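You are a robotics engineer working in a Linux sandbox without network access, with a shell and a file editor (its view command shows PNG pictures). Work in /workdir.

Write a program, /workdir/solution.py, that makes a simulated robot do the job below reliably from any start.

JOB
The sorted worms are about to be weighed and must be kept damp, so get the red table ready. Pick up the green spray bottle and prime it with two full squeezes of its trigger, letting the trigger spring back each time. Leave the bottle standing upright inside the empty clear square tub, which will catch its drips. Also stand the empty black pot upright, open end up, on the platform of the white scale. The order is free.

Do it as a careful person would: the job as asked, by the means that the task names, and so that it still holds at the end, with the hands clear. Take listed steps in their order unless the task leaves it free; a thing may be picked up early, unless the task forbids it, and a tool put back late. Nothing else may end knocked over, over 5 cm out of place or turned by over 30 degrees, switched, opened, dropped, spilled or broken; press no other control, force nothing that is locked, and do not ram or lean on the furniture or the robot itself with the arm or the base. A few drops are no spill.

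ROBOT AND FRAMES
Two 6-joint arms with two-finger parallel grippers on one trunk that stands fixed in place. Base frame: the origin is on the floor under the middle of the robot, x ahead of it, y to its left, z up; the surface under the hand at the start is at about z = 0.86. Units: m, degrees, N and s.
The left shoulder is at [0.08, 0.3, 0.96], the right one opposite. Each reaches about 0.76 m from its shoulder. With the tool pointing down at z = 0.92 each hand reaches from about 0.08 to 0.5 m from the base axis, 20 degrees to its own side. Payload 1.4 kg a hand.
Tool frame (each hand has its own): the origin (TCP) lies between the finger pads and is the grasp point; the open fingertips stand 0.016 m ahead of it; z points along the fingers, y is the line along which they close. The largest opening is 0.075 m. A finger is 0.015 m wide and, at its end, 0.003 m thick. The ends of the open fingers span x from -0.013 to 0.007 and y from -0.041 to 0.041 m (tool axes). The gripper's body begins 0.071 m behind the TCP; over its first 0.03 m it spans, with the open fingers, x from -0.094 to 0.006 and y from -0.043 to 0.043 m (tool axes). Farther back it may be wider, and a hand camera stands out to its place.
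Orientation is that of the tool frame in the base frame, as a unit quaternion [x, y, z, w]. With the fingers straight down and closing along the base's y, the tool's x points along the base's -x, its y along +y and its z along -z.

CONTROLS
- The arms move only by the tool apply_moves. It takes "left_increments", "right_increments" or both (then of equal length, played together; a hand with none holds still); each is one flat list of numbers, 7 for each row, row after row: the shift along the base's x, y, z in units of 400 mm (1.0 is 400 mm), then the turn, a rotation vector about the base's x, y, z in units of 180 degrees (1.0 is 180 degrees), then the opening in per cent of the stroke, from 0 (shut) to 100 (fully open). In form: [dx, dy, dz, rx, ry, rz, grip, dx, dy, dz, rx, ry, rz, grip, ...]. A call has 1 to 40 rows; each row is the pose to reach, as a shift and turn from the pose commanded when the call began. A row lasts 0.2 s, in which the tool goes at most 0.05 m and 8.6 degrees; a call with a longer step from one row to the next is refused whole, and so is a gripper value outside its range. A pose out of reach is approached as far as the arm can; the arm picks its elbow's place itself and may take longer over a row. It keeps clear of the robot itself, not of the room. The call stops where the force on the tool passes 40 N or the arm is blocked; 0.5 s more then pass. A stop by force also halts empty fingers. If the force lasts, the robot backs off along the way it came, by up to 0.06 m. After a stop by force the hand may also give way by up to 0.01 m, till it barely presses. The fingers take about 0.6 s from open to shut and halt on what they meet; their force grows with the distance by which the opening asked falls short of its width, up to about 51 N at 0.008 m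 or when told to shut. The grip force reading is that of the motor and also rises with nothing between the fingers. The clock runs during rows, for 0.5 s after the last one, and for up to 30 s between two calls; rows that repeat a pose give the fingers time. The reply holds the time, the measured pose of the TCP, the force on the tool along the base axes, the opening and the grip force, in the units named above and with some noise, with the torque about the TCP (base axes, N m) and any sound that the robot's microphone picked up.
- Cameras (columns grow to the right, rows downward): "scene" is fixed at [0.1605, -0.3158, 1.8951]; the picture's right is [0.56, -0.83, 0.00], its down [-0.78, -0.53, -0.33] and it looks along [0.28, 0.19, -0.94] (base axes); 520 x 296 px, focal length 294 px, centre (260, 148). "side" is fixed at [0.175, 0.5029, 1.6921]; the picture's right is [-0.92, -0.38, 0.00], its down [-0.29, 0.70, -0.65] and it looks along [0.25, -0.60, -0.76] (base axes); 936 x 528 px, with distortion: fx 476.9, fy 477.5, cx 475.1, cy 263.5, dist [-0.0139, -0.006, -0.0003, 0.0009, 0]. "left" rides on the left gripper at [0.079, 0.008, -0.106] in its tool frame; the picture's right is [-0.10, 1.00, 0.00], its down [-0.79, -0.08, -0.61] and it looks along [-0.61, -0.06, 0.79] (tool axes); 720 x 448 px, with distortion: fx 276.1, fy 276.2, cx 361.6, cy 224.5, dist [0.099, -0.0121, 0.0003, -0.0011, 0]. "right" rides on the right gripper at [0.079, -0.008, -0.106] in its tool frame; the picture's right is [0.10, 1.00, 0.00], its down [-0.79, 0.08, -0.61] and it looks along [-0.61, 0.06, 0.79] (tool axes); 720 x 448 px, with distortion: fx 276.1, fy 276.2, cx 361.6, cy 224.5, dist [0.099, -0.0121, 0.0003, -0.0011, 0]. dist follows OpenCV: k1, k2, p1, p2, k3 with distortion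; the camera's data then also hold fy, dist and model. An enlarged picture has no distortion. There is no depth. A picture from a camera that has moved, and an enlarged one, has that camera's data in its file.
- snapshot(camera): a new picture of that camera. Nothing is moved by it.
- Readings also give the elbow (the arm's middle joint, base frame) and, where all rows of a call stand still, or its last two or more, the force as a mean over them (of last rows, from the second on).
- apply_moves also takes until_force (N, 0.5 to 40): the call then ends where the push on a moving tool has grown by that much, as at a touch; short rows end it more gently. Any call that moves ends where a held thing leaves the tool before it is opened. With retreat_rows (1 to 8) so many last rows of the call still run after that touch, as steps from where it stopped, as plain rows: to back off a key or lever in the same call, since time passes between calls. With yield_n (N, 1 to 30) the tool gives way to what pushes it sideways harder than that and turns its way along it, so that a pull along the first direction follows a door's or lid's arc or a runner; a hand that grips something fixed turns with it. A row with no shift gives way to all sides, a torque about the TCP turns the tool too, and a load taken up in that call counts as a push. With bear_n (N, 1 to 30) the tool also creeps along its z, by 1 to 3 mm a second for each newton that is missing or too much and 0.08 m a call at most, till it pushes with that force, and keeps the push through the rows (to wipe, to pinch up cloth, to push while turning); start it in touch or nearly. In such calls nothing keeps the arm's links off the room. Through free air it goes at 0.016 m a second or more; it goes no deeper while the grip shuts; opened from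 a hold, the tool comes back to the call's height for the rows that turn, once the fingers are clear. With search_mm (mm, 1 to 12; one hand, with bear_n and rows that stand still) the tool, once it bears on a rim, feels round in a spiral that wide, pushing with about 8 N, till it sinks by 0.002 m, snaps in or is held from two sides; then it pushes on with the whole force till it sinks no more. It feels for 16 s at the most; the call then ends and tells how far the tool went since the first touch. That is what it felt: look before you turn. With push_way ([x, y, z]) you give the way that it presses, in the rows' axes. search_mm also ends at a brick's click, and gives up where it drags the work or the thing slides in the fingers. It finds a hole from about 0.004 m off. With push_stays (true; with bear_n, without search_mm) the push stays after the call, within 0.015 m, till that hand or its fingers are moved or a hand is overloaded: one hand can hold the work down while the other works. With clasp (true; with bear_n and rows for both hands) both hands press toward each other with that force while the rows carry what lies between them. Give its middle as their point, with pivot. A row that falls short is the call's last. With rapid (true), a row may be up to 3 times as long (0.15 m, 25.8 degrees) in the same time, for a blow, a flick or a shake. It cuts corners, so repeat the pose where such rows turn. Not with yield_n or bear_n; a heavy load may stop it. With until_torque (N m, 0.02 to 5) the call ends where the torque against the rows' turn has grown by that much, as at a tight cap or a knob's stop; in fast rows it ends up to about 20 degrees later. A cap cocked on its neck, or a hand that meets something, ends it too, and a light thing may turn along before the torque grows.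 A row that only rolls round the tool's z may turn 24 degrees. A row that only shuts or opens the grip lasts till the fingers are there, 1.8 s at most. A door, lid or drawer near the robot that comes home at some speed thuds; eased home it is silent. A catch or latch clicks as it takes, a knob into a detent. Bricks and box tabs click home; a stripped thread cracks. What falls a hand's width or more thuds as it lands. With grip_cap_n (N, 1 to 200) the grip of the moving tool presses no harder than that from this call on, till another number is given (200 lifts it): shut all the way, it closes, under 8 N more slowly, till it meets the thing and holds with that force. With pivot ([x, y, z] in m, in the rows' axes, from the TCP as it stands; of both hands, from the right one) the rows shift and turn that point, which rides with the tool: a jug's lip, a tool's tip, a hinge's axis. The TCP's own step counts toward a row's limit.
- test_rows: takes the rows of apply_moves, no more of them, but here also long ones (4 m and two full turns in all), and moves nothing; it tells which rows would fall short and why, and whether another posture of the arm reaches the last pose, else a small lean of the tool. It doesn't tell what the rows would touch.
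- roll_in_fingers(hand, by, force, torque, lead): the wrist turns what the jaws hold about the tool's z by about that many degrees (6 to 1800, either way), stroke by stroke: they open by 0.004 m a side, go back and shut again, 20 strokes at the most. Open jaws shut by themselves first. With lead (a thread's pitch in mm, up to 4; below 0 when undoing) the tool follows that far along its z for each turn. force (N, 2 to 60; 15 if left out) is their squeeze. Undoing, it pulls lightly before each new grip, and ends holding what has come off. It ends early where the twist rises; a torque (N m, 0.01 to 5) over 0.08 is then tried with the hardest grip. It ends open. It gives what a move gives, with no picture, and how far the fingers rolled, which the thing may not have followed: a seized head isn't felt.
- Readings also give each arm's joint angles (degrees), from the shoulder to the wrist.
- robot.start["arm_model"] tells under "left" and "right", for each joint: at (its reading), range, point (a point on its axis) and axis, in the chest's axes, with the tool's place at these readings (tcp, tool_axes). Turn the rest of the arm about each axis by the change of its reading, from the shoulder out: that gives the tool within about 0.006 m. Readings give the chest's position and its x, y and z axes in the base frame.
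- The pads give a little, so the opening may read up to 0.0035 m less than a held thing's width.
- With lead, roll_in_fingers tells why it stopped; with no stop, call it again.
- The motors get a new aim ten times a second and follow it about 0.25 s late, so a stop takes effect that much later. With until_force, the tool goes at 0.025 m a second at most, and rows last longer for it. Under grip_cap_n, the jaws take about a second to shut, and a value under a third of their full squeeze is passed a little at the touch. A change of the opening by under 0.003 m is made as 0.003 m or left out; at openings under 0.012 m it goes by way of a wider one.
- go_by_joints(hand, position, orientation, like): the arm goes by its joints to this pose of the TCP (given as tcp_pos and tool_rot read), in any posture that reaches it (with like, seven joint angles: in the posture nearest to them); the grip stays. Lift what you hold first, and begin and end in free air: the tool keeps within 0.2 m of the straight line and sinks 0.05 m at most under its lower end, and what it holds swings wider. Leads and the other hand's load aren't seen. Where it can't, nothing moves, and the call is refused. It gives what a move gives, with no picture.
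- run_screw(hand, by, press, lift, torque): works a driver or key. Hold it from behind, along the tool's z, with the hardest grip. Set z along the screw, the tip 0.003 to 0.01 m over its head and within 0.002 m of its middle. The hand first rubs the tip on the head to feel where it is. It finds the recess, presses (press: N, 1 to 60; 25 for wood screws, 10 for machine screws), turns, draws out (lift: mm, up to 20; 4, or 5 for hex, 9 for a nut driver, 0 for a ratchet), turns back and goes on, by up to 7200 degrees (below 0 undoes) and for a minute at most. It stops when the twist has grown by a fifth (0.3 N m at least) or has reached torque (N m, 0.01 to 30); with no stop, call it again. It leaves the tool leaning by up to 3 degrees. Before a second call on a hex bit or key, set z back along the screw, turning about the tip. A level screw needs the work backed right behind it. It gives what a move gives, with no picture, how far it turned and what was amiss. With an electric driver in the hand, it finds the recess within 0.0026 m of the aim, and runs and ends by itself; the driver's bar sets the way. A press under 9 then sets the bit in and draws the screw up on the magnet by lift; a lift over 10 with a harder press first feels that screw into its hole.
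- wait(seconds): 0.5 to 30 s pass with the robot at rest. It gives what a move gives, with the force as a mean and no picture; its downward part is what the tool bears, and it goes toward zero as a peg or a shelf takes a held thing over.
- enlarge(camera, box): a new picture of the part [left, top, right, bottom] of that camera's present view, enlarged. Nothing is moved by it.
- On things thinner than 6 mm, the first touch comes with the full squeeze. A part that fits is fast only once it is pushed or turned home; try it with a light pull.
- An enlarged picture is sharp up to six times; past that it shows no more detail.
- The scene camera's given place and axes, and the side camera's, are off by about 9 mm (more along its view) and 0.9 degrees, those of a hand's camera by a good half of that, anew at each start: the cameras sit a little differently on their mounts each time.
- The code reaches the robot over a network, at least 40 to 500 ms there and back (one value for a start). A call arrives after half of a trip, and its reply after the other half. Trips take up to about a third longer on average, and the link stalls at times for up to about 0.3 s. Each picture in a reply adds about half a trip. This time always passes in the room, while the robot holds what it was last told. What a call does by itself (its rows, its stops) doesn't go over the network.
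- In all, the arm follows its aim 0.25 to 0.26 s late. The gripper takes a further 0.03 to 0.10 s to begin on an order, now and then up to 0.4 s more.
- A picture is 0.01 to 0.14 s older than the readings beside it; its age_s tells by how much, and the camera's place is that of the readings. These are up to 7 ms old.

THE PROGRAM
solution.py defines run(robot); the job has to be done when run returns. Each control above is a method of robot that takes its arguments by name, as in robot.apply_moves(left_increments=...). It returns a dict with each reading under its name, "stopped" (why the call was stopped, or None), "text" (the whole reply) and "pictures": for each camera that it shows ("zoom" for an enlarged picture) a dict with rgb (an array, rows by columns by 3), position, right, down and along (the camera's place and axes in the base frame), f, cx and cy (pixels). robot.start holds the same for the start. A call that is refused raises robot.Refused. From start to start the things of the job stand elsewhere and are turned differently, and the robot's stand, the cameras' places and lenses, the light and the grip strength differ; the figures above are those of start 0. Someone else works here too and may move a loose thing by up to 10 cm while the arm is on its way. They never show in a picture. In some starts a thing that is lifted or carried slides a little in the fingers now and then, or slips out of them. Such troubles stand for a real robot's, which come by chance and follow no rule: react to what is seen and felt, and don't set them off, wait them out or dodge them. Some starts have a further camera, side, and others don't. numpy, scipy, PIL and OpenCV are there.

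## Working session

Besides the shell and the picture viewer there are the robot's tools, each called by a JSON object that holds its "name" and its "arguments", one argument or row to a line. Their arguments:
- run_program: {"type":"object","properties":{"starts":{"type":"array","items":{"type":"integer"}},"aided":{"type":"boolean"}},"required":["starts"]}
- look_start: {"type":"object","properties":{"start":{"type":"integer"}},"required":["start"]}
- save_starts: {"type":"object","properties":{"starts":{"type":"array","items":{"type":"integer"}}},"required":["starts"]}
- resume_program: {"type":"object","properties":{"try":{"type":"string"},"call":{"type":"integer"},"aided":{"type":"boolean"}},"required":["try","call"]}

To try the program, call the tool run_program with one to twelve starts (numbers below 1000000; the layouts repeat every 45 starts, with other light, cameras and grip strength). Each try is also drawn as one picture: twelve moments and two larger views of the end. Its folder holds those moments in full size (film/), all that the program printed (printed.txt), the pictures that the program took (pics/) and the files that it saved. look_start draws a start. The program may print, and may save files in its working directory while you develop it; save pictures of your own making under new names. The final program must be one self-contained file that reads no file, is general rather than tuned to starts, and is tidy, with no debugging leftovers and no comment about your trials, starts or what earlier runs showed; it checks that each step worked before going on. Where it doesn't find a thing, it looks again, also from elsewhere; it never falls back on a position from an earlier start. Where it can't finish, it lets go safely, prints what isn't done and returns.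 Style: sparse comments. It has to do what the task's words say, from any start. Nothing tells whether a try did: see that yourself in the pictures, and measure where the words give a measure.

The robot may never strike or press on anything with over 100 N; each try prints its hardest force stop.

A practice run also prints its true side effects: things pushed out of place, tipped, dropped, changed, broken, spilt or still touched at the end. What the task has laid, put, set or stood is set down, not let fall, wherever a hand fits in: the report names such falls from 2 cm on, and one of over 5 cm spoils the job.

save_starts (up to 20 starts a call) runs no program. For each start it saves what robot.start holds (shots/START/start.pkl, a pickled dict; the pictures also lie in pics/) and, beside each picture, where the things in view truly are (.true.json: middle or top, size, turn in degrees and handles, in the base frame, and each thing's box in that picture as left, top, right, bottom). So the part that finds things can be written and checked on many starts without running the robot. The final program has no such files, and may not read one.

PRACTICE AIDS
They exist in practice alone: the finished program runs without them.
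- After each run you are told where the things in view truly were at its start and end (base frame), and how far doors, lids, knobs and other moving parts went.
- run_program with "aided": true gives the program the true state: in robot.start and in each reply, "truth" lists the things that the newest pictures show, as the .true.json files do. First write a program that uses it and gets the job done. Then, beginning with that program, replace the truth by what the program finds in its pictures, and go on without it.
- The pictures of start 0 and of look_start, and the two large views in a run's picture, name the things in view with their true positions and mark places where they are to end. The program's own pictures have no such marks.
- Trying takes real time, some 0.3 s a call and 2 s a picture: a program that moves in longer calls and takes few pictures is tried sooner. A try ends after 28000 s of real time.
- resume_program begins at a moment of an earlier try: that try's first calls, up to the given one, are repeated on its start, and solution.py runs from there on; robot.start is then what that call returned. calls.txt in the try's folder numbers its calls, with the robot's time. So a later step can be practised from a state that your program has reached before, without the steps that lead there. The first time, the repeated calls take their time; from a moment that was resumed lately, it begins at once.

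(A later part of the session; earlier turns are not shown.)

```bash
cd /workdir && cat src/d_arm.py src/e_plan.py
```

```text
# ---------------------------------------------------------------- the arms

class Setback(Exception):
    """A step did not work out and has to be planned anew."""


# Spheres (x, y, z, radius) in the tool frame: wrist motor, camera and its rod, rail, open fingers.
HAND_BALLS = np.array(
    [[-0.044, 0, -0.125, 0.04], [0.079, 0, -0.115, 0.022], [0.04, 0, -0.115, 0.012], [0.01, 0, -0.115, 0.012]]
    + [[x, y, -0.083, 0.03] for x in (-0.018, -0.07) for y in (-0.035, 0.035)]
    + [[x, side * 0.037, z, r] for side in (-1, 1)
       for x, z, r in ((-0.003, 0.005, 0.012), (-0.012, -0.018, 0.021), (-0.022, -0.045, 0.03))])
NO_BALLS = np.zeros((0, 4))
STROKE, FULL_GRIP = 0.075, 200
GIVE = np.degrees(1 / np.array([80, 80, 10]))  # degrees per N m of shoulder, elbow and wrist


def placed(T, balls):
    return np.column_stack([apply(T, balls[:, :3]), balls[:, 3]])


def clearance(balls, blocks):
    """The least gap between spheres and upright blocks (pose, half x, half y, rounding, height)."""
    gaps = [1.0]
    for T, half_x, half_y, rounding, height in blocks:
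        local = apply(inv(T), balls[:, :3])
        flat = norm(np.maximum(np.abs(local[:, :2]) - [half_x, half_y], 0), axis=1) - rounding
        above = local[:, 2] - height
        outside = np.hypot(np.maximum(flat, 0), np.maximum(above, 0)) + np.minimum(np.maximum(flat, above), 0)
        gaps.append((outside - balls[:, 3]).min(initial=1.0))
    return min(gaps)


def spacing(a, b):
    return (norm(a[:, None, :3] - b[:, :3], axis=2) - a[:, None, 3] - b[:, 3]).min(initial=1.0)


def heading_of(T):
    return bearing(T[:, 2] + T[:, 0] * T[2, 2])


class Arm:
    """One arm: its kinematics, its moves and its camera."""

    def __init__(self, robot, hand):
        self.robot, self.hand, self.side = robot, hand, 1 if hand == 'left' else -1
        start = robot.start
        model, chest = start['arm_model'][hand], frame(start['chest position'], np.array(start['chest axes']).T)
        points, tcp, axes = apply(chest, model['point']), apply(chest, model['tcp']), np.array(model['tool_axes'])
        wrist = points[6] + axes[2] * ((points[5] - points[6]) @ axes[2])
        upper, fore = points[3] - points[1], points[4] - points[3]
        self.base = np.r_[points[0, :2], points[1, 2]]
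        self.shoulder = norm(points[1, :2] - points[0, :2])
        self.links = np.array([norm(upper), norm(fore), norm(wrist - points[4])])
        self.tool = axes @ (tcp - wrist)
        bend = np.degrees(np.arccos(upper @ fore / norm(upper) / norm(fore))) - model['at'][3]
        spans = np.array(model['range'])
        self.limits = np.array([[-140, 140], spans[1], [0, spans[3, 1] + bend], spans[4] - bend, spans[5] - 90, spans[6]])
        self.read(start)
        self.aim = self.goal = self.pose
        self.grip, self.trim, self.misses = 100, np.zeros(6), []
        self.calibrated = self.clicked = False
        self.partner = self.at_work = None
        self.unload()
        picture = start['pictures'][hand]
        self.mount, self.mount_error = inv(self.pose) @ camera_pose(picture), np.eye(4)
        self.field = 0.85 * np.array([picture['cx'], picture['cy']]) / picture['f']
        self.home = self.stance(80, 0.18, 30)

    def read(self, reply):
        self.pose = frame(reply[self.hand + '_tcp_pos'], Rotation.from_quat(reply[self.hand + '_tool_rot']).as_matrix())
        self.opening, self.angles = reply[self.hand + '_opening'], list(reply[self.hand + '_joint angles'])

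    def joints(self, T):
        """The joint angles for a pose, and the room left to the nearest limit (degrees, or mm of reach)."""
        upper, fore, last = self.links
        wrist = apply(T, -self.tool) - self.base
        swing = bearing(wrist)
        along = spin('z', -swing) @ T[:3, 2]
        yaw, lean = np.arcsin(np.clip(along[1], -1, 1)), np.arctan2(along[0], along[2])
        lean += 2 * np.pi * (lean < -1)
        out, up = norm(wrist[:2]) - self.shoulder - last * np.sin(lean), wrist[2] - last * np.cos(lean)
        stretch = np.hypot(out, up)
        elbow = np.arccos(np.clip((stretch ** 2 - upper ** 2 - fore ** 2) / (2 * upper * fore), -1, 1))
        lift = np.arctan2(out, up) - np.arctan2(fore * np.sin(elbow), upper + fore * np.cos(elbow))
        q = np.r_[swing, np.degrees([lift, elbow, lean - lift - elbow, yaw]), 0]
        q[5] = bearing((spin('z', swing) @ spin('y', np.degrees(lean)) @ spin('x', -q[4])).T @ T[:3, 0])
        room = np.minimum(q - self.limits[:, 0], self.limits[:, 1] - q)
        room[2] = min((upper + fore - stretch) * 1000, self.limits[2, 1] - q[2])
        return q, room.min()

    def skeleton(self, q):
        """Shoulder, elbow and the two wrist joints."""
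        leans = np.radians(np.cumsum(q[1:4]))
        steps = np.column_stack([np.sin(leans), np.zeros(3), np.cos(leans)]) * self.links[:, None]
        return np.cumsum(np.vstack([[self.shoulder, 0, 0], steps]), axis=0) @ spin('z', q[0]).T + self.base

    def room(self, *poses):
        return min(self.joints(T)[1] for T in poses)

    def within_reach(self, T):
        """The nearest pose that the joints allow."""
        (q, room), least_bend = self.joints(T), 14 if len(self.load) else 8.5
        if room >= 1.5 and q[2] >= least_bend:
            return T
        inward = (self.base - self.skeleton(q)[2]) * [1, 1, 0.3]
        for _ in range(150):
            if q[2] >= least_bend:
                break
            T = shifted(T, 0.001 * inward / norm(inward))
            q = self.joints(T)[0]
        return self.tool_at(q)

    def tool_at(self, q):
        q = np.clip(q, self.limits[:, 0] + 1.5, self.limits[:, 1] - 1.5)
        R = spin('z', q[0]) @ spin('y', q[1:4].sum()) @ spin('x', -q[4]) @ spin('z', q[5])
        return frame(self.skeleton(q)[3] + R @ self.tool, R)

    def sag(self, T):
        """The degrees by which shoulder, elbow and wrist give for each newton of load."""
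        q = self.joints(T)[0]
        return GIVE * ((T[:3, 3] - self.skeleton(q)[:3]) @ spin('z', q[0])[:, 0])

    def braced(self, T, weight):
        """The aim from which the soft joints sag to a pose under a weight."""
        T = self.within_reach(T)
        return self.tool_at(self.joints(T)[0] - np.r_[0, weight * self.sag(T), 0, 0])

    def burden(self, T, weight):
        """The cost of resting at a pose with a weight; an arm whose wrist sags too far counts as blocked."""
        sag = weight * self.sag(T)[2]
        return np.inf if sag > 7 else ramp(sag, 5.5, 7) ** 2

    def stance(self, swing, height, pitch):
        return frame(self.base + spin('z', swing * self.side) @ [0.32, 0, height], pointing(swing * self.side, pitch))

    def balls(self, T):
        q = self.joints(T)[0]
        bones = self.skeleton(q)
        links = [bones[i] + (bones[i + 1] - bones[i]) * t
                 for i, shares in enumerate(((0.2, 0.45, 0.7), (0, 0.25, 0.5, 0.75), (0, 1))) for t in shares]
        motor = bones[3] + 0.06 * spin('z', q[0]) @ spin('y', q[1:4].sum() - 90) @ UP
        return np.vstack([np.column_stack([links + [motor], np.full(10, 0.045)]), placed(T, HAND_BALLS)])

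    def gap(self, T, blocks, others=NO_BALLS, table=TABLE):
        """The least gap from the arm to the blocks, the table, the lamps overhead and other spheres."""
        balls = self.balls(T)
        overhead = np.hypot(np.maximum(0.55 - balls[:, 0], 0), np.maximum(1.385 - balls[:, 2], 0)) - balls[:, 3]
        return min((balls[:, 2] - balls[:, 3]).min() - table, overhead.min(), clearance(balls, blocks), spacing(balls, others))

    def sees(self, T, points):
        """The share of the points that the hand's camera has in view."""
        local = apply(inv(T @ self.mount), points)
        return (np.abs(local[:, :2]) < self.field * local[:, 2:]).all(1).mean()

    def play(self, poses, step=0.012, weight=None):
        """Eases through poses by about step a row; another weight is taken up or handed over on the first leg."""
        marks = [self.goal] + poses
        weights = [self.weight] + [self.weight if weight is None else weight] * len(poses)
        changes = [offset(A, B) for A, B in zip(marks, marks[1:])]
        lengths = np.cumsum([0] + [max(norm(change[:3]), 0.28 * norm(change[3:]), 1.5 * step * abs(gain)) + 1e-6
                                   for change, gain in zip(changes, np.diff(weights))])
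        count = min(int(lengths[-1] / step) + 1, 36 if len(self.load) else 120)
        speeds = np.convolve(np.ones(count), np.ones(min(count + 1, 5 if len(self.load) else 3)))
        rows = [self.aim]
        for length in np.cumsum(speeds) / speeds.sum() * lengths[-1]:
            at = np.interp(length, lengths, range(len(marks)))
            i = min(int(at), len(changes) - 1)
            T = moved(moved(marks[i], changes[i] * (at - i)), self.trim)
            start, end = rows[-1], self.braced(T, np.interp(length, lengths, weights))
            change = offset(start, end)
            bend = 0 if len(self.load) else abs(self.joints(end)[0] - self.joints(start)[0])[:4].max()
            parts = int(max(norm(change[:3]) / 0.045, np.degrees(norm(change[3:])) / 8, bend / (250 * step))) + 1
            rows += [moved(start, change * (k + 1) / parts) for k in range(parts)]
        self.goal, self.weight = poses[-1], weights[-1]
        for i in range(1, len(rows), 40):
            self.send(rows[i:i + 40])

    def send(self, rows, **options):
        numbers = [[*(offset(self.aim, T) / np.repeat([0.4, np.pi], 3)), self.grip] for T in rows]
        try:
            reply = self.robot.apply_moves(**{self.hand + '_increments': np.ravel(numbers).tolist()}, **options)
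        except self.robot.Refused as refusal:
            self.regain()
            raise Setback(f'a move was refused: {refusal}') from None
        self.read(reply)
        LOG(self, rows, reply)
        self.aim, self.clicked = rows[-1], 'click' in reply['text']
        if reply['stopped']:
            if 'left the tool' in reply['stopped']:
                self.unload()
            self.regain()
            raise Setback(reply['stopped'])
        if not len(self.load) and norm(offset(self.aim, self.pose)[:3]) > 0.05:
            self.regain()
            raise Setback(f'the {self.hand} arm did not follow')

    @contextmanager
    def attempt(self, T):
        """Notes a grasp pose as a miss if the work on it fails, so that another is preferred next time."""
        try:
            yield
        except Setback:
            self.misses.append(T)
            raise

    def unload(self):
        self.load, self.weight = NO_BALLS, 0.0

    def regain(self):
        """A stop leaves the robot's aims for both arms unknown, so they are set anew."""
        self.goal, self.trim, self.aim = self.pose, np.zeros(6), self.braced(self.pose, self.weight)
        self.partner.resume()
        self.resume()

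    def resume(self):
        elbow_up = np.add(self.angles, [0, 0, 0, 30, 0, 0, 0]).tolist()
        with suppress(self.robot.Refused):
            self.read(self.robot.go_by_joints(hand=self.hand, position=self.aim[:3, 3].tolist(), like=elbow_up,
                                              orientation=Rotation.from_matrix(self.aim[:3, :3]).as_quat().tolist()))
            DBG('resume', self.hand, offset(self.aim, self.pose)[:3] * 1000)

    def set_grip(self, opening, force=FULL_GRIP):
        self.grip = 100 * opening / STROKE
        self.send([self.aim] * 3, grip_cap_n=force)

    def settle(self, T, within=0.002):
        """Goes straight to a pose and trims the aim until the readings agree with it; gives the distance left."""
        goal = self.within_reach(T)
        for _ in range(9):
            self.play([goal])
            if self.joints(goal)[0][2] < 25:
                self.send([self.aim] * 4)  # the outstretched arm takes longer to come to rest
            error = offset(self.pose, goal)
            trim = self.trim + error * np.repeat([0.9, 0.6], 3)
            if norm(error[:3]) < within and np.degrees(norm(error[3:])) < 1.5 or norm(trim[:3]) > 0.035:
                break
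            self.trim = trim
        return norm(offset(self.pose, T)[:3])

    def arc(self, A, B):
        """Poses from A to B that swing about the arm's base and turn about the vertical."""
        ends = []
        for T in (A, B):
            v = T[:3, 3] - self.base
            ends.append(np.array([norm(v[:2]), bearing(v), v[2], bearing(v) + wrap(heading_of(T) - bearing(v))]))
        rest = spin('z', -ends[0][3]) @ A[:3, :3]
        change = to_rotvec(spin('z', -ends[1][3]) @ B[:3, :3] @ rest.T)
        dr, db, dz, dh = ends[1] - ends[0]
        length = norm([dr, np.radians(db) * max(ends[0][0], ends[1][0]), dz])
        count = int(max(length, 0.28 * np.hypot(np.radians(dh), norm(change))) / 0.025) + 1
        poses = []
        for t in np.arange(1, count + 1) / count:
            radius, swing, height, heading = ends[0] + (ends[1] - ends[0]) * t
            spot = self.base + spin('z', swing) @ [radius, 0, height]
            poses.append(frame(spot, spin('z', heading) @ from_rotvec(change * t) @ rest))
        return poses

    def sweep(self, A, B):
        """Poses from A to B between which the joints turn evenly."""
        ends = [self.joints(self.within_reach(T))[0] for T in (A, B)]
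        count = int(norm((ends[1] - ends[0]) / [2.5, 2.5, 3.5, 5, 6, 6])) + 1
        return [self.tool_at(q) for q in np.linspace(*ends, count + 1)[1:]]

    def raised(self, T, z, inward):
        """The pose lifted to a height and drawn in toward the base, as far as it takes to reach it."""
        out = (T[:3, 3] - self.base) * [1, 1, 0]
        for pull in np.arange(inward, norm(out) - 0.24, 0.02).tolist() + [norm(out) - 0.3]:
            via = shifted(T, max(z - T[2, 3], 0) * UP - pull * out / norm(out))
            if self.room(via) > 3:
                return via
        return shifted(T, max(z - T[2, 3], 0) * UP)

    def waypoints(self, start, goal, loaded, level):
        """The straight way to a pose, then ways round the side (with a load) and over the top."""
        yield [start, goal]
        if loaded:
            straight = self.arc(start, goal)
            across = np.cross(UP, goal[:3, 3] - start[:3, 3] + 1e-6)
            for by, share in itertools.product((0.03, -0.03, 0.06, -0.06, 0.1, -0.1), (0.25, 0.5, 0.75)):
                yield [start, shifted(straight[int(share * len(straight))], by * across / norm(across)), goal]
            for rise, share, inward in itertools.product(() if level else (0, 0.03, 0.06, 0.1), (0, 0.3, 0.6), (0, 0.04)):
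                foot, z = straight[int(share * len(straight))] if share else start, max(start[2, 3], goal[2, 3]) + rise
                foot = shifted(foot, (start[2, 3] - foot[2, 3]) * UP)
                yield [start, foot, self.raised(foot, z, inward), self.raised(goal, z, 0), goal]
        for z, inward in itertools.product(() if level else (1.06, 1.12, 1.17, 1.22, 1.26), (0, 0.1)):
            yield [start, self.raised(start, z, inward), self.raised(goal, z, inward), goal]
< truncated lines 289-316 >
... clear way, first taking up a weight if one is given."""
        start = self.goal if level or weight in (None, self.weight) else shifted(self.goal, 0.012 * UP)
        path = self.route(start, goal, blocks, self.load, others, level)
        if path is None:
            raise Setback(f'the {self.hand} arm has no clear way')
        self.trim = np.zeros(6)
        self.play([start] + path + [goal], 0.014 if level else 0.02 if len(self.load) else 0.035, weight)

    def rise(self, blocks):
        """Lifts the hand from among the things along the clearest way, and straight out of one that it is in."""
        def way(drift):
            marks = [self.goal]
            for z in np.arange(self.goal[2, 3] + 0.03, 1.13, 0.03):
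                spot = self.goal[:3, 3] + drift * min(z - self.goal[2, 3], 0.1) + (z - self.goal[2, 3]) * UP
                across = np.cross(UP, spot - self.base)
                leaning = (frame(spot, from_rotvec(-lean * across / norm(across)) @ self.goal[:3, :3])
                           for lean in np.arange(0, 1.4, 0.05))
                marks.append(next((T for T in leaning if self.room(T) > 3), marks[-1]))
            return marks[1:] or marks

        blocks = [block for block in blocks if clearance(np.array([[*self.goal[:3, 3], 0]]), [block]) > 0]
        drifts = [np.zeros(3)] + [slope * spin('z', a)[:, 0] for slope in (0.2, 0.45) for a in range(0, 360, 45)]
        path = min(map(way, drifts), key=lambda poses: sum(max(0.04 - self.gap(T, blocks), 0) ** 2 for T in poses))
        self.play(path, 0.025)

    def lower(self, T):
        """Brings the load down from just above a pose until its support has taken the weight."""
        self.play([T], 0.005)
        self.play([shifted(T, -0.006 * UP)], 0.005, 0.0)
        for _ in range(6):
            DBG('lower', (self.goal[2, 3] - T[2, 3]) * 1000, offset(T, self.pose)[:3] * 1000, np.degrees(offset(T, self.pose)[3:]))
            if self.pose[2, 3] - self.goal[2, 3] > 0.014:
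                break
            self.play([shifted(self.goal, -0.008 * UP)], 0.005)
        self.play([self.pose])

    def look(self):
        reply = self.robot.snapshot(camera=self.hand)
        LOG(self, None, reply)
        picture = reply['pictures'][self.hand]
        self.pose = camera_pose(picture) @ inv(self.mount)
        view = View(picture, camera_pose(picture) @ self.mount_error)
        view.maps[WHITE][:] = 0.7  # against the room's walls, white tells nothing
        return view

    def calibrate(self):
        """Finds from the outline of its open fingers how the camera really sits."""
        views = [View(self.robot.start['pictures'][self.hand]), self.look()]
        for view in views:
            view.pose = np.eye(4)
        outline = [np.array(line) * [1, self.side, 1] / 1000 for line in FINGER_OUTLINE]
        fingers = Shape(lines=[(apply(inv(self.mount), line), ANY) for line in outline])
        starts = [frame(shift) for shift in grid(0.007, 0.007, (-0.012, 0, 0.012))]
        T, match = best_fit(fingers, views, starts, (0.004, 0.004, 0.008, 0.4, 0.4, 0.4), 0.006, np.eye(4))
        DBG('calibrate', self.hand, match, T[:3, 3] * 1000)
        self.mount_error, self.calibrated = inv(T) if match > 0.4 else np.eye(4), True


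# ---------------------------------------------------------------- planning

# yaws and turns: the headings tried in a search and in a fit; match: the least that counts as seen;
# blocks (x, half x, half y, rounding, height) stand for it as an obstacle, balls when it is carried.
Thing = namedtuple('Thing', 'shape yaws turns match weight blocks balls')
THINGS = {
    'bottle': Thing(BOTTLE, range(0, 360, 90), range(0, 360, 45), 0.36, 6.0,
                    [(0, 0.016, 0, 0.026, 0.135), (0.009, 0.036, 0, 0.014, 0.224)],
                    np.array([[x, 0, z, 0.026] for x in (-0.016, 0.016) for z in (0.024, 0.07)] + [[0.03, 0, 0.19, 0.03]])),
    'pot': Thing(POT, [0], [0], 0.33, 1.0, [(0, 0, 0, POT_RADIUS, POT_HEIGHT)],
                 np.array([[*point, 0.02] for z, r in ((0.018, 0.033), (0.08, 0.038), (0.14, 0.046))
                           for point in ring(z, r, count=8)])),
    'scale': Thing(SCALE, range(0, 90, 10), range(0, 360, 90), 0.45, None, [(0, 0.105, 0.096, 0, 0.03)], NO_BALLS),
    'tub': Thing(TUB, range(0, 90, 10), [0], 0.4, None, [(0, 0.064, 0.064, 0.032, TUB_HEIGHT)], NO_BALLS),
    'fallen pot': Thing(FALLEN_POT, range(0, 360, 20), (0, 180), 0.42, None, [], NO_BALLS)}
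NAMES = 'bottle', 'pot', 'scale', 'tub'
GRIP = {'bottle': FULL_GRIP, 'pot': 20}
LEEWAY = {'bottle': 0.011, 'pot': 0.009}  # how far a thing may slide down in the fingers

# pose: the tool in the thing's frame; near and far: (back, up) of the places to look from; width: the opening when it holds.
Grasp = namedtuple('Grasp', 'pose opening cost near far width')


def head_grasps(angle):
    """The bottle's head by its sides, from behind (0) or from the front (180)."""
    for pitch, cost in ((15, 0), (25, 0.2), (6, 0.5)) if angle == 0 else ((15, 0.3), (25, 0.2), (5, 0.5)):
        pose = frame((0.002 if angle == 0 else 0.01, 0, 0.205), pointing(angle, pitch))
        yield Grasp(pose, STROKE, cost, (0.08, 0.005), (0.17, 0.02), (0.015, 0.03))


def tail_grasps():
    """The back end of the head, for a bottle at the limit of reach."""
    for pitch in (5, -5):
        yield Grasp(frame((-0.02, 0, 0.205), pointing(0, pitch)), STROKE, 2.0, (0.07, 0.005), (0.15, 0.02), (0.015, 0.03))


def neck_grasps(angle):
    """The bottle's neck, with the fingers passing the trigger and the head's tail; at full reach, with their tips."""
    side = abs(angle)
    opening = STROKE if side > 140 or side < 50 else 0.052 if side < 95 else 0.042
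    aside = np.sign(angle) * {110: 0.003, 120: 0.003, 130: 0.003, 150: -0.007, 160: -0.004}.get(side, 0)
    for pitch, short, cost in ((0, 0.005, 0.7 + 0.4 * (10 < side < 70)), (-9, 0.005, 0.8), (-3, 0.013, 4), (-9, 0.014, 4)):
        pose = frame((0, 0, 0.143), pointing(angle, pitch)) @ frame((0, aside, -short))
        cost += {110: 0.5, 120: 1.2, 130: 2.5, 140: np.inf, 150: 3.0, 160: 0.8}.get(side, 0)
        yield Grasp(pose, opening, cost, (0.08, 0), (0.17, 0.04), (0.018, 0.037))


def rim_grasps(pitch, ahead, depth, roll, cost):
    """The pot's rim, one finger inside; the hand is rolled so that the outer one backs the wall under the lip."""
    for angle, side in itertools.product(range(0, 360, 15), (-1, 1)):
        tip = frame((ahead, side * 0.053, POT_HEIGHT - depth), spin('x', -roll * side) @ pointing(0, pitch))
        pose = frame(R=spin('z', angle)) @ tip @ frame((-0.006, 0, -0.016))
        yield Grasp(pose, 0.05, cost, (0.022, depth + 0.03), (0.09, depth + 0.05), (0.0015, 0.026))


def pinch_grasps():
    """One finger before the trigger and one behind the collar; the width is that with the trigger pressed home."""
    for pitch, cost in ((-6, 0), (0, 0.1)):
        yield Grasp(frame((0.015, 0.006, 0.152), pointing(-90, pitch)), STROKE, cost, (0.085, 0), (0.1, 0), (0.043, 0.054))


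ANGLES = range(-170, 181, 10)
HOLDS, NECKS = list(head_grasps(0)), {angle: list(neck_grasps(angle)) for angle in ANGLES}
RIMS = (45, 0.014, 0.036, 16, 0), (32, 0.02, 0.031, 18, 0.1), (22, 0.024, 0.026, 20, 0.4), (16, 0.024, 0.022, 20, 1.0)
GRASPS = {'bottle': sum(NECKS.values(), [*HOLDS, *head_grasps(180), *tail_grasps()]),
          'pot': [grasp for rim in RIMS for grasp in rim_grasps(*rim)]}


def on_side(T):
    return T[2, 2] < 0.5


def stand_off(T, grasp, by=None):
    """The tool pose T of a grasp, drawn back and up; for a thing on its side, up is along its axis."""
    thing, (back, up) = T @ inv(grasp.pose), by or grasp.near
    axis = thing[:3, 2] if on_side(thing) else UP
    away = np.cross(axis, T[:3, 1])
    return shifted(T, back * away / norm(away) + up * axis)


def obstacles(where, *but):
    return [(T @ frame((x, 0, 0)), *size) for name, T in where.items() if name not in but for x, *size in THINGS[name].blocks]


def strain(arm, T, grasp, blocks):
    """The cost of taking or leaving a thing with the tool at T: infinite where that is out of reach or too tight."""
    if abs(wrap(heading_of(T) - bearing(T[:3, 3] - arm.base))) > 75 or arm.room(T) < 2:
        return np.inf
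    before = stand_off(T, grasp)
    room, gap = arm.room(T, before), min(arm.gap(P, blocks) for P in (T, before))
    if gap < 0.03:
        gap = min(gap, arm.gap(moved(T, offset(T, before) / 2), blocks))
    if room < 2 or gap < -0.006:
        return np.inf
    missed = sum(apart(T, miss) < 0.03 and norm(offset(T, miss)[3:]) < 0.25 for miss in arm.misses)
    return 3 * ramp(room, 20, 2) ** 2 + 3 * ramp(gap, 0.045, 0.008) ** 2 + 30 * ramp(gap, 0.007, -0.006) + 1.5 * missed


def ways_to_take(arms, where, name, grasps):
    """(cost, arm, grasp) for each possible grasp, cheapest first."""
    blocks = obstacles(where, name)
    ways = [(grasp.cost + strain(arm, where[name] @ grasp.pose, grasp, blocks), arm, grasp) for arm in arms for grasp in grasps]
    return sorted((way for way in ways if way[0] < np.inf), key=first)


def nearest_grasp(arms, T, grasps):
    """The arm and grasp that come closest to reaching a thing."""
    return min(itertools.product(arms, grasps), key=lambda way: norm(apply(T @ way[1].pose, -way[0].tool) - way[0].base))


def best_place(arm, name, grasp, held, where, targets, sliding, limit=np.inf):
    """The cheapest of the (cost, target) given, for a thing that lies at held in the tool frame; sliding is preferred."""
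    options, tool, blocks, thing = [], inv(held), obstacles(where, name), THINGS[name]
    for cost, target in targets:
        if cost >= limit or len(options) >= 40 and cost > sorted(cost for cost, _ in options)[11]:
            break
        cost += strain(arm, target @ tool, grasp, blocks)
        if cost < limit:
            options.append((cost, target))
    lifts = [(cost + arm.burden(T @ tool, thing.weight) + 5 * sliding, T) for cost, T in options]
    best = min([(limit, None)] + lifts, key=first)
    for cost, target in by_cost(options)[:12 * sliding]:
        if cost < best[0] and arm.route(where[name] @ tool, target @ tool, blocks, placed(held, thing.balls), level=True):
            return cost, target
    return best


def best_transfer(arms, where, name, targets, sliding):
    """The cheapest (cost, arm, grasp) that brings a thing to one of the targets."""
    best = np.inf, None, None
    for cost, arm, grasp in ways_to_take(arms, where, name, GRASPS[name]):
        more, target = best_place(arm, name, grasp, inv(grasp.pose), where, targets, sliding, best[0] - cost)
        if target is not None:
            best = cost + more, arm, grasp
    return best


def by_cost(options):
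    return sorted(options, key=first)


def tub_targets(where):
    x, y = where['tub'][:2, 3]
    return [(0, standing(x, y, yaw, TABLE + TUB_FLOOR)) for yaw in range(-90, 91, 10)]


def platform_targets(where):
    """Poses for the pot; for a far scale it may be set on its near edge, leaning a little toward the robot."""
    targets = []
    for x, y, lean in itertools.product((0, -0.02, 0.02, -0.035, 0.035), (0, -0.008, 0.008), (0, 5, 10)):
        spot = apply(where['scale'], PLATFORM + [x, y, 0])
        cost, leaning = 100 * abs(y) + 40 * abs(x) + 0.2 * lean, about(spot - [0.049, 0, 0], spin('y', -lean))
        targets += [(cost, leaning @ standing(*spot[:2], yaw, spot[2])) for yaw in range(0, 360, 15)]
    return by_cost(targets)


def free_spots(where, name):
    """(cost, x, y) of places on the table with room for a thing, cheaper where it can slide straight there."""
    blocks, radius = obstacles(where, name), 0.042 if name == 'bottle' else POT_RADIUS
    here = where[name][:2, 3]
    spots = [(x, y) for x in np.arange(0.48, 0.76, 0.03) for y in np.arange(-0.42 if x < 0.64 else -0.33, 0.4, 0.03)]
    for spot in spots + [here]:
        gap = clearance(np.array([[*spot, TABLE, radius]]), blocks)
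        if gap > 0.012:
            way = clearance(np.array([[*point, TABLE, radius] for point in np.linspace(here, spot, 10)[1:]]), blocks)
            yield 2 * ramp(gap, 0.06, 0.012) ** 2 + 3 * ramp(way, 0.02, -0.03) + 2 * norm(here - spot), *spot


def turning_targets(right, where):
    """Places for the bottle, cheapest where the right hand can take its head from behind, at once or after more turns."""
    targets, blocks, neck, offs = [], obstacles(where, 'bottle'), NECKS[0][0], np.array(ANGLES)
    angle_costs = np.array([[NECKS[-wrap(off - heading)][0].cost for off in offs] for heading in offs])
    for cost, x, y in by_cost(free_spots(where, 'bottle'))[:140]:
        out = np.array([x, y]) - right.base[:2]
        poses = [standing(x, y, bearing(out) + off) for off in offs]
        ready = np.array([min(hold.cost + strain(right, T @ hold.pose, hold, blocks) for hold in HOLDS) for T in poses])
        rest = np.where(ready < 2, ready + (offs / 60) ** 2 + 3 * ramp(y, -0.24, -0.42),
                        14 + abs(offs) / 20 + 20 * max(norm(out) - 0.62, 0))
        sweep = np.array([strain(right, T @ neck.pose, neck, blocks) for T in poses])
        for _, i, j in itertools.product(range(2), *[np.flatnonzero(sweep < np.inf)] * 2):
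            turn = 3 + angle_costs[i] + sweep[i] + 2 * sweep[min(i, j):max(i, j) + 1].max()
            rest = np.minimum(rest, turn + np.roll(rest, i - j))
        targets += zip(cost + rest, poses)
    return by_cost(targets)


def priming_place(left, right, held, where):
    """(cost, pose, grasp): a place for the bottle low over a flat spot that both hands reach, and the left hand's pinch."""
    blocks, best, tool = obstacles(where, 'bottle'), (np.inf, None, None), inv(held)
    spots = [(cost, (x, y, TABLE)) for cost, x, y in free_spots(where, 'bottle')]
    if 'scale' in where:
        spots += [(4.5, apply(where['scale'], PLATFORM + [x, 0, 0])) for x in (0, -0.04, 0.04)]
    places = itertools.product(spots, (0.035, 0.06, 0.09, 0.12), range(-20, 101, 10), pinch_grasps())
    for cost, spot, lift, yaw, grasp in by_cost((cost + 20 * lift + grasp.cost, spot, lift, yaw, grasp)
                                                for (cost, spot), lift, yaw, grasp in places if norm(spot - left.base) < 0.78):
        if cost >= best[0]:
            break
        T = standing(*spot[:2], yaw, spot[2] + lift)
        hold, pinch = T @ tool, T @ grasp.pose
        before = stand_off(pinch, grasp, grasp.far)
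        cost += right.burden(hold, THINGS['bottle'].weight)
        room = cost < best[0] and min(right.room(hold), left.room(pinch, before))
        cost += 2 * ramp(room, 22, 5) ** 2 + 3 * ramp(left.joints(pinch)[0][2], 50, 25) ** 2
        if room > 5 and cost < best[0]:
            gap = min(right.gap(hold, blocks), left.gap(pinch, blocks), left.gap(before, blocks))
            cost += 4 * ramp(gap, 0.05, 0.015) ** 2
            if gap > 0.015 and cost < best[0]:
                best = cost, T, grasp
    return best
```

```bash
cd /workdir && sed -n 285,320p src/d_arm.py; cat x_pot.py; cat p3.py; cat par.sh; cat st.sh; cat src/z_debug.py; nproc
```

```text
                foot = shifted(foot, (start[2, 3] - foot[2, 3]) * UP)
                yield [start, foot, self.raised(foot, z, inward), self.raised(goal, z, 0), goal]
        for z, inward in itertools.product(() if level else (1.06, 1.12, 1.17, 1.22, 1.26), (0, 0.1)):
            yield [start, self.raised(start, z, inward), self.raised(goal, z, inward), goal]

    def route(self, start, goal, blocks, load=NO_BALLS, others=NO_BALLS, level=False):
        """The clearest way between two poses that keeps a load low, or None."""
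        def gap(T):
            return min(self.gap(T, blocks, others, 0 if level else TABLE), clearance(placed(T, load), blocks))

        best, ends, slope = (np.inf, None), (gap(start) - 0.004, gap(goal) - 0.004), 0.004 if level else 0.002
        legs = [self.arc] if len(load) else [self.arc, self.sweep]
        for marks, leg in itertools.product(self.waypoints(start, goal, len(load), level), legs):
            wanted = [T for A, B in zip(marks, marks[1:]) for T in leg(A, B)]
            path = [self.within_reach(T) for T in wanted]
            if level and any(norm(offset(A, B)) > 0.03 for A, B in zip(wanted, path)):
                continue
            gaps, q = np.array([gap(T) for T in path]), np.array([self.joints(T)[0] for T in [start] + path])
            jumps, stretch = np.abs(np.diff(q, axis=0)).max(), np.maximum(min(q[0, 2], q[-1, 2], 20) - q[:, 2], 0).sum()
            tight = (np.maximum((0.035 if len(load) else 0.05) - gaps, 0) ** 2).sum() + 1e-3 * max(jumps - 15, 0)
            tight += 0 if len(load) else 2e-5 * stretch
            cost = tight + 2e-5 * len(path) + (len(load) > 0) * 1.5e-3 * sum(max(T[2, 3] - start[2, 3], 0) for T in path)
            steps = np.arange(len(path))
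            needed = np.minimum(ends[0] + slope * steps, ends[1] + slope * steps[::-1]).clip(None, 4 * slope)
            if (gaps > needed).all() and cost < best[0]:
                best = cost, path
                if tight == 0 and (level or not len(load)):
                    break
        return best[1]

    def travel(self, goal, blocks, others=NO_BALLS, weight=None, level=False):
        """Goes to a pose by a clear way, first taking up a weight if one is given."""
        start = self.goal if level or weight in (None, self.weight) else shifted(self.goal, 0.012 * UP)
        path = self.route(start, goal, blocks, self.load, others, level)
        if path is None:
            raise Setback(f'the {self.hand} arm has no clear way')
CANDS=[(45,.014,.036,16),(45,.014,.036,6),(32,.02,.031,18),(32,.02,.031,8),(22,.024,.026,20),(22,.024,.026,10),(16,.024,.022,20),(16,.024,.022,10)]
_out=[]
def _run(robot):
    job=Job(robot); job.free_hands(); job.survey()
    def truth(arm):
        r=robot.snapshot(camera=arm.hand)
        t=[t for t in r['truth'] if t['name']=='black pot']
        return (np.array(t[0]['centre']),t[0]['tilt']) if t else (np.zeros(3),-1)
    for c in CANDS:
        grasps=list(rim_grasps(*c,0))
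        try:
            def choose():
                w=ways_to_take([job.left],job.where,'pot',grasps)
                w=[x for x in w if abs(wrap(heading_of(job.where['pot']@x[2].pose)-bearing(job.where['pot'][:3,3]-job.left.base)))<25]
                return w[0] if w else (0,None,None)
            job.take('pot',choose); arm=job.load.arm; g=job.load.grasp
            o0=arm.opening; c0,t0=truth(arm); p0=arm.pose; s0=inv(job.load.seen)[:3,3]-g.pose[:3,3]; seen0=job.load.seen
            job.carry(shifted(job.where['pot'],0.04*UP)); job.track_load()
            c1,t1=truth(arm); s1=inv(job.load.seen)[:3,3]-g.pose[:3,3]
            rel=(c1-c0-(arm.pose[:3,3]-p0[:3,3]))@spin('z',heading_of(p0))*1000
            side=np.sign((inv(p0)@job.load.origin)[1,3]+.03*0)
            _out.append(f"{c[0]},{c[2]*1000:.0f},{c[3]} open {o0*1000:.1f}>{arm.opening*1000:.1f} tilt {t0}>{t1} rel {rel.round()} seen dz {s0[2]*1000:.0f}>{s1[2]*1000:.0f} turn {np.degrees(norm(offset(seen0,job.load.seen)[3:])):.0f}")
            job.put_down(job.load.origin)
        except Setback as e:
            _out.append(f'{c} {e}')
            job.free_hands()
        job.observe('pot')
_run2=run
def run(robot):
    _run2(robot); print('\n'.join(_out))
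# whole job on a kinematic stand-in: finds dead ends of the planning
import dev,io,contextlib
from dev import *
from p2 import case
G=dev.__dict__
class World: pass
w=World()
def lev(name,T):
    if name=='pot' and apart(T,w.W['scale'])<.1: return TABLE+PLATFORM[2]
    if name=='bottle' and apart(T,w.W['tub'])<.08: return TABLE+TUB_FLOOR
    return TABLE
def observe(self,*names,anchor=None,lookouts=None):
    for n in names: self.where[n]=shifted(w.W[n],np.r_[w.rng.normal(0,.004,2),0]); 
    if 'bottle' in names: self.where['bottle']=turned(self.where['bottle'],w.rng.normal(0,2))
    return set()
def track(arm,name,expected,spread,pivot):
    T=w.W[name]; p=apply(T,pivot)
    return shifted(about(p,from_rotvec(w.err[arm.hand][3:]))@T,w.err[arm.hand][:3]+w.rng.normal(0,.0005,3))
def send(self,rows):
    job=w.job; old=self.pose; self.aim=rows[-1]; self.pose=self.within_reach(self.goal); w.rows+=len(rows)
    if self.grip==0:
        if job.load and job.load.arm is self:
            self.opening=np.mean(job.load.grasp.width)
            if w.held is None: w.held=inv(self.pose)@w.W[job.load.name]; w.name=job.load.name; w.arm=self; w.log.append(f"[{self.hand[0]} {w.name[0]} z{job.load.grasp.pose[2,3]:.2f} a{wrap(heading_of(job.load.grasp.pose)):.0f}")
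            w.W[w.name]=self.pose@w.held
        else: self.opening=.048
    else:
        self.opening=self.grip*STROKE/100
        if w.held is not None and w.arm is self:
            T=w.W[w.name]; w.W[w.name]=standing(*T[:2,3],bearing(T[:,0]),lev(w.name,T)); w.held=None; w.log[-1]+=f">{T[0,3]:.2f},{T[1,3]:.2f}]"
    self.clicked=True
def lower(self,T): self.play([T],.005,0.0)
_route=Arm.route
def travel(self,goal,blocks,others=NO_BALLS,weight=None,level=False):
    start=self.goal if level or weight in(None,self.weight) else shifted(self.goal,.012*UP)
    path=self.route(start,goal,blocks,self.load,others,level)
    if path is None: raise Setback(f'no way {self.hand} {sys._getframe(1).f_code.co_name}<{sys._getframe(2).f_code.co_name}')
    g=min(min(self.gap(T,blocks,others,0 if level else TABLE),clearance(placed(T,self.load),blocks) if len(self.load) else 1) for T in path)
    if g<.008: w.log.append(f'!{g*1000:.0f}mm:{sys._getframe(1).f_code.co_name}')
    if len(self.load) and not level and w.job.load.name=='bottle' and w.job.load.grasp.pose[2,3]<.18: w.log.append('NECKLIFT')
    self.trim=np.zeros(6); self.play([start]+path+[goal],.02,weight)
class Look:
    def __init__(s,*a): pass
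    def candidates(s,*a): return []
    def confirms(s,*a): return True
    def realign(s): pass
    def find(s,*a): return None
_init=Job.__init__
def init(self,robot): _init(self,robot); w.job=self; self.where=dict(w.W)
Job.__init__=init; Job.observe=observe; G['track']=track; G['Lookout']=Look; Arm.send=send; Arm.lower=lower; Arm.travel=travel; Arm.look=lambda s:s
Arm.calibrate=lambda s:setattr(s,'calibrated',True)
def say(*a): w.log.append(' '.join(map(str,a)))
G['print']=say
if __name__=='__main__':
  for seed in eval(sys.argv[1]):
    n,w.W=case(seed); w.rng=np.random.default_rng(seed); w.held=None; w.log=[]; w.rows=0
    w.err={h:np.r_[w.rng.normal(0,.003,2),w.rng.normal(.008,.009),np.radians(w.rng.normal(0,2,3))] for h in('left','right')}
    t0=time.time(); run(Fake(n))
    s=' '.join(w.log).replace('Setback:','SB').replace('The job is done.','OK')
    sys.stdout.write(f'{seed} {n} {time.time()-t0:.0f}s {s[:330]} {"" if s.endswith("OK") else "FAIL"}\n'); sys.stdout.flush()
#!/bin/bash
# par.sh script a b : runs range(a,b) on two cores
export OMP_NUM_THREADS=1 OPENBLAS_NUM_THREADS=1
python3 $1 "range($2,$3,2)" > /tmp/a.txt 2>&1 & python3 $1 "range($2+1,$3,2)" > /tmp/b.txt 2>&1; wait; cat /tmp/a.txt /tmp/b.txt | sort -n > /tmp/par.txt
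#!/bin/bash
for r in runs/$1_*; do echo "${r#runs/} $(grep 'take \|^Setback\|resume\|Traceback' $r/log.txt | grep -v resume | sed 's/Setback: stopped in \(row [0-9]*\).*left the tool.*/SLIP \1/; s/Setback: the//' | awk '{ if ($2=="take") printf "%s%s%s,%s ", substr($4,1,1),substr($3,1,1),substr($5,4,2),$6; else printf "[%s] ", substr($0,1,60)}') | $(tail -1 $r/log.txt | cut -c1-30)"; done

np.set_printoptions(precision=1,suppress=True,linewidth=200)
_S=dict(n=0,t=0,calls=0,truth={})
def LOG(arm,part,reply):
    _S['t']=reply.get('time',_S['t'])
    if part is not None:
        import pickle
        _S.setdefault('moves',[]).append(dict(t=_S['t'],hand=arm.hand,aim=arm.joints(part[-1])[0],read=arm.joints(arm.pose)[0],pose=arm.pose,goal=arm.goal,w=arm.weight,load=len(arm.load),force=np.array(reply[arm.hand+'_ft_force']),torque=reply[arm.hand+'_wrist_torque'],trim=arm.trim,opening=arm.opening,n=len(part),lever=(arm.pose[:3,3]-arm.skeleton(arm.joints(arm.pose)[0])[:3])@spin('z',arm.joints(arm.pose)[0][0])[:,0]))
        pickle.dump(_S['moves'],open('moves.pkl','wb'))
    if 'out of reach' in reply['text']: print('  OUT OF REACH',[l for l in reply['text'].split('\n') if 'reach' in l][:1])
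    if reply.get('stopped'): print('  STOPPED',reply['stopped'])
    for l in reply['text'].split('\n'):
        if not any(l.startswith(k) for k in('time','left','right','chest')) and l.strip() and part is not None: print('  TEXT',l[:200])
    for t in reply.get('truth',None) or []:
        if t['name'] in('water mister','black pot') and part is None:
            new=(t.get('centre'),t.get('yaw'),t.get('tilt'),t.get('foot_top_z'))
            if _S['truth'].get(t['name'])!=new: print('    truth',t['name'][:5],*new)
            _S['truth'][t['name']]=new
def tilt(T): return np.degrees(np.arccos(np.clip(T[2, 2], -1, 1)))
def _fmt(a):
    if isinstance(a,dict): return '{'+' '.join(f'{k}:{_fmt(v)}' for k,v in a.items())+'}'
    if isinstance(a,np.ndarray) and a.shape==(4,4): return f'({a[0,3]:.3f},{a[1,3]:.3f},{a[2,3]:.3f} y{bearing(a[:,0]):.0f} t{tilt(a):.0f})'
    if isinstance(a,Grasp): return f'z{a.pose[2,3]:.3f} a{wrap(bearing(a.pose[:,1])-90):.0f} p{-np.degrees(np.arcsin(a.pose[2,2])):.0f}'
    if isinstance(a,float): return f'{a:.4g}'
    return str(a)
def DBG(*a): print(f"{_S['t']:.0f}s",*map(_fmt,a),flush=True)
_init=View.__init__
def _keep(self,picture,pose=None): _init(self,picture,pose); self.picture=picture
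View.__init__=_keep
def SHOW(tag,view,name,T,match,expected,spread=None,pivot=None):
    shape=POT_CLOSE if name=='pot' and spread else THINGS[name].shape; _S['n']+=1
    import pickle
    pickle.dump(dict(tag=tag,picture={**view.picture,'rgb':cv2.imencode('.jpg',view.picture['rgb'],[1,97])[1]},pose=view.pose,name=name,T=T,match=match,expected=expected,spread=spread,pivot=pivot),open(f"v{_S['n']:03d}.pkl",'wb'))
    im=(255*np.clip(view.rgb[:,:,::-1]/255,0,1)**.7).astype(np.uint8).copy()
    if T is not None:
        X,n,c=shape.outline(view,T,4)
        for u in view.project(apply(T,X)):
            if abs(u).max()<5000: cv2.circle(im,tuple(np.round(u).astype(int).tolist()),1,(255,255,0),-1)
    if tag.startswith('track'): im=im[::-1,::-1].copy()
    im=cv2.resize(im,(520,320),interpolation=cv2.INTER_AREA)
    cv2.putText(im,f"{_S['n']} {_S['t']:.0f}s {tag} {name} {match:.2f}",(4,18),0,.6,(0,255,255),2)
    cv2.imwrite(f"v{_S['n']:03d}_{tag.split()[0]}.jpg",im)
    print(f"   #{_S['n']} {tag} {name} {match:.2f} {_fmt(T)} d{offset(expected,T)[:3]*1000}")
_run=run
def run(robot):
    import io,contextlib,traceback,sys
    with open('log.txt','w') as f, contextlib.redirect_stdout(f):
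        try: _run(robot)
        except Exception: traceback.print_exc(file=f)
    print(open('log.txt').read().strip().split('\n')[-1][-200:])
2
```

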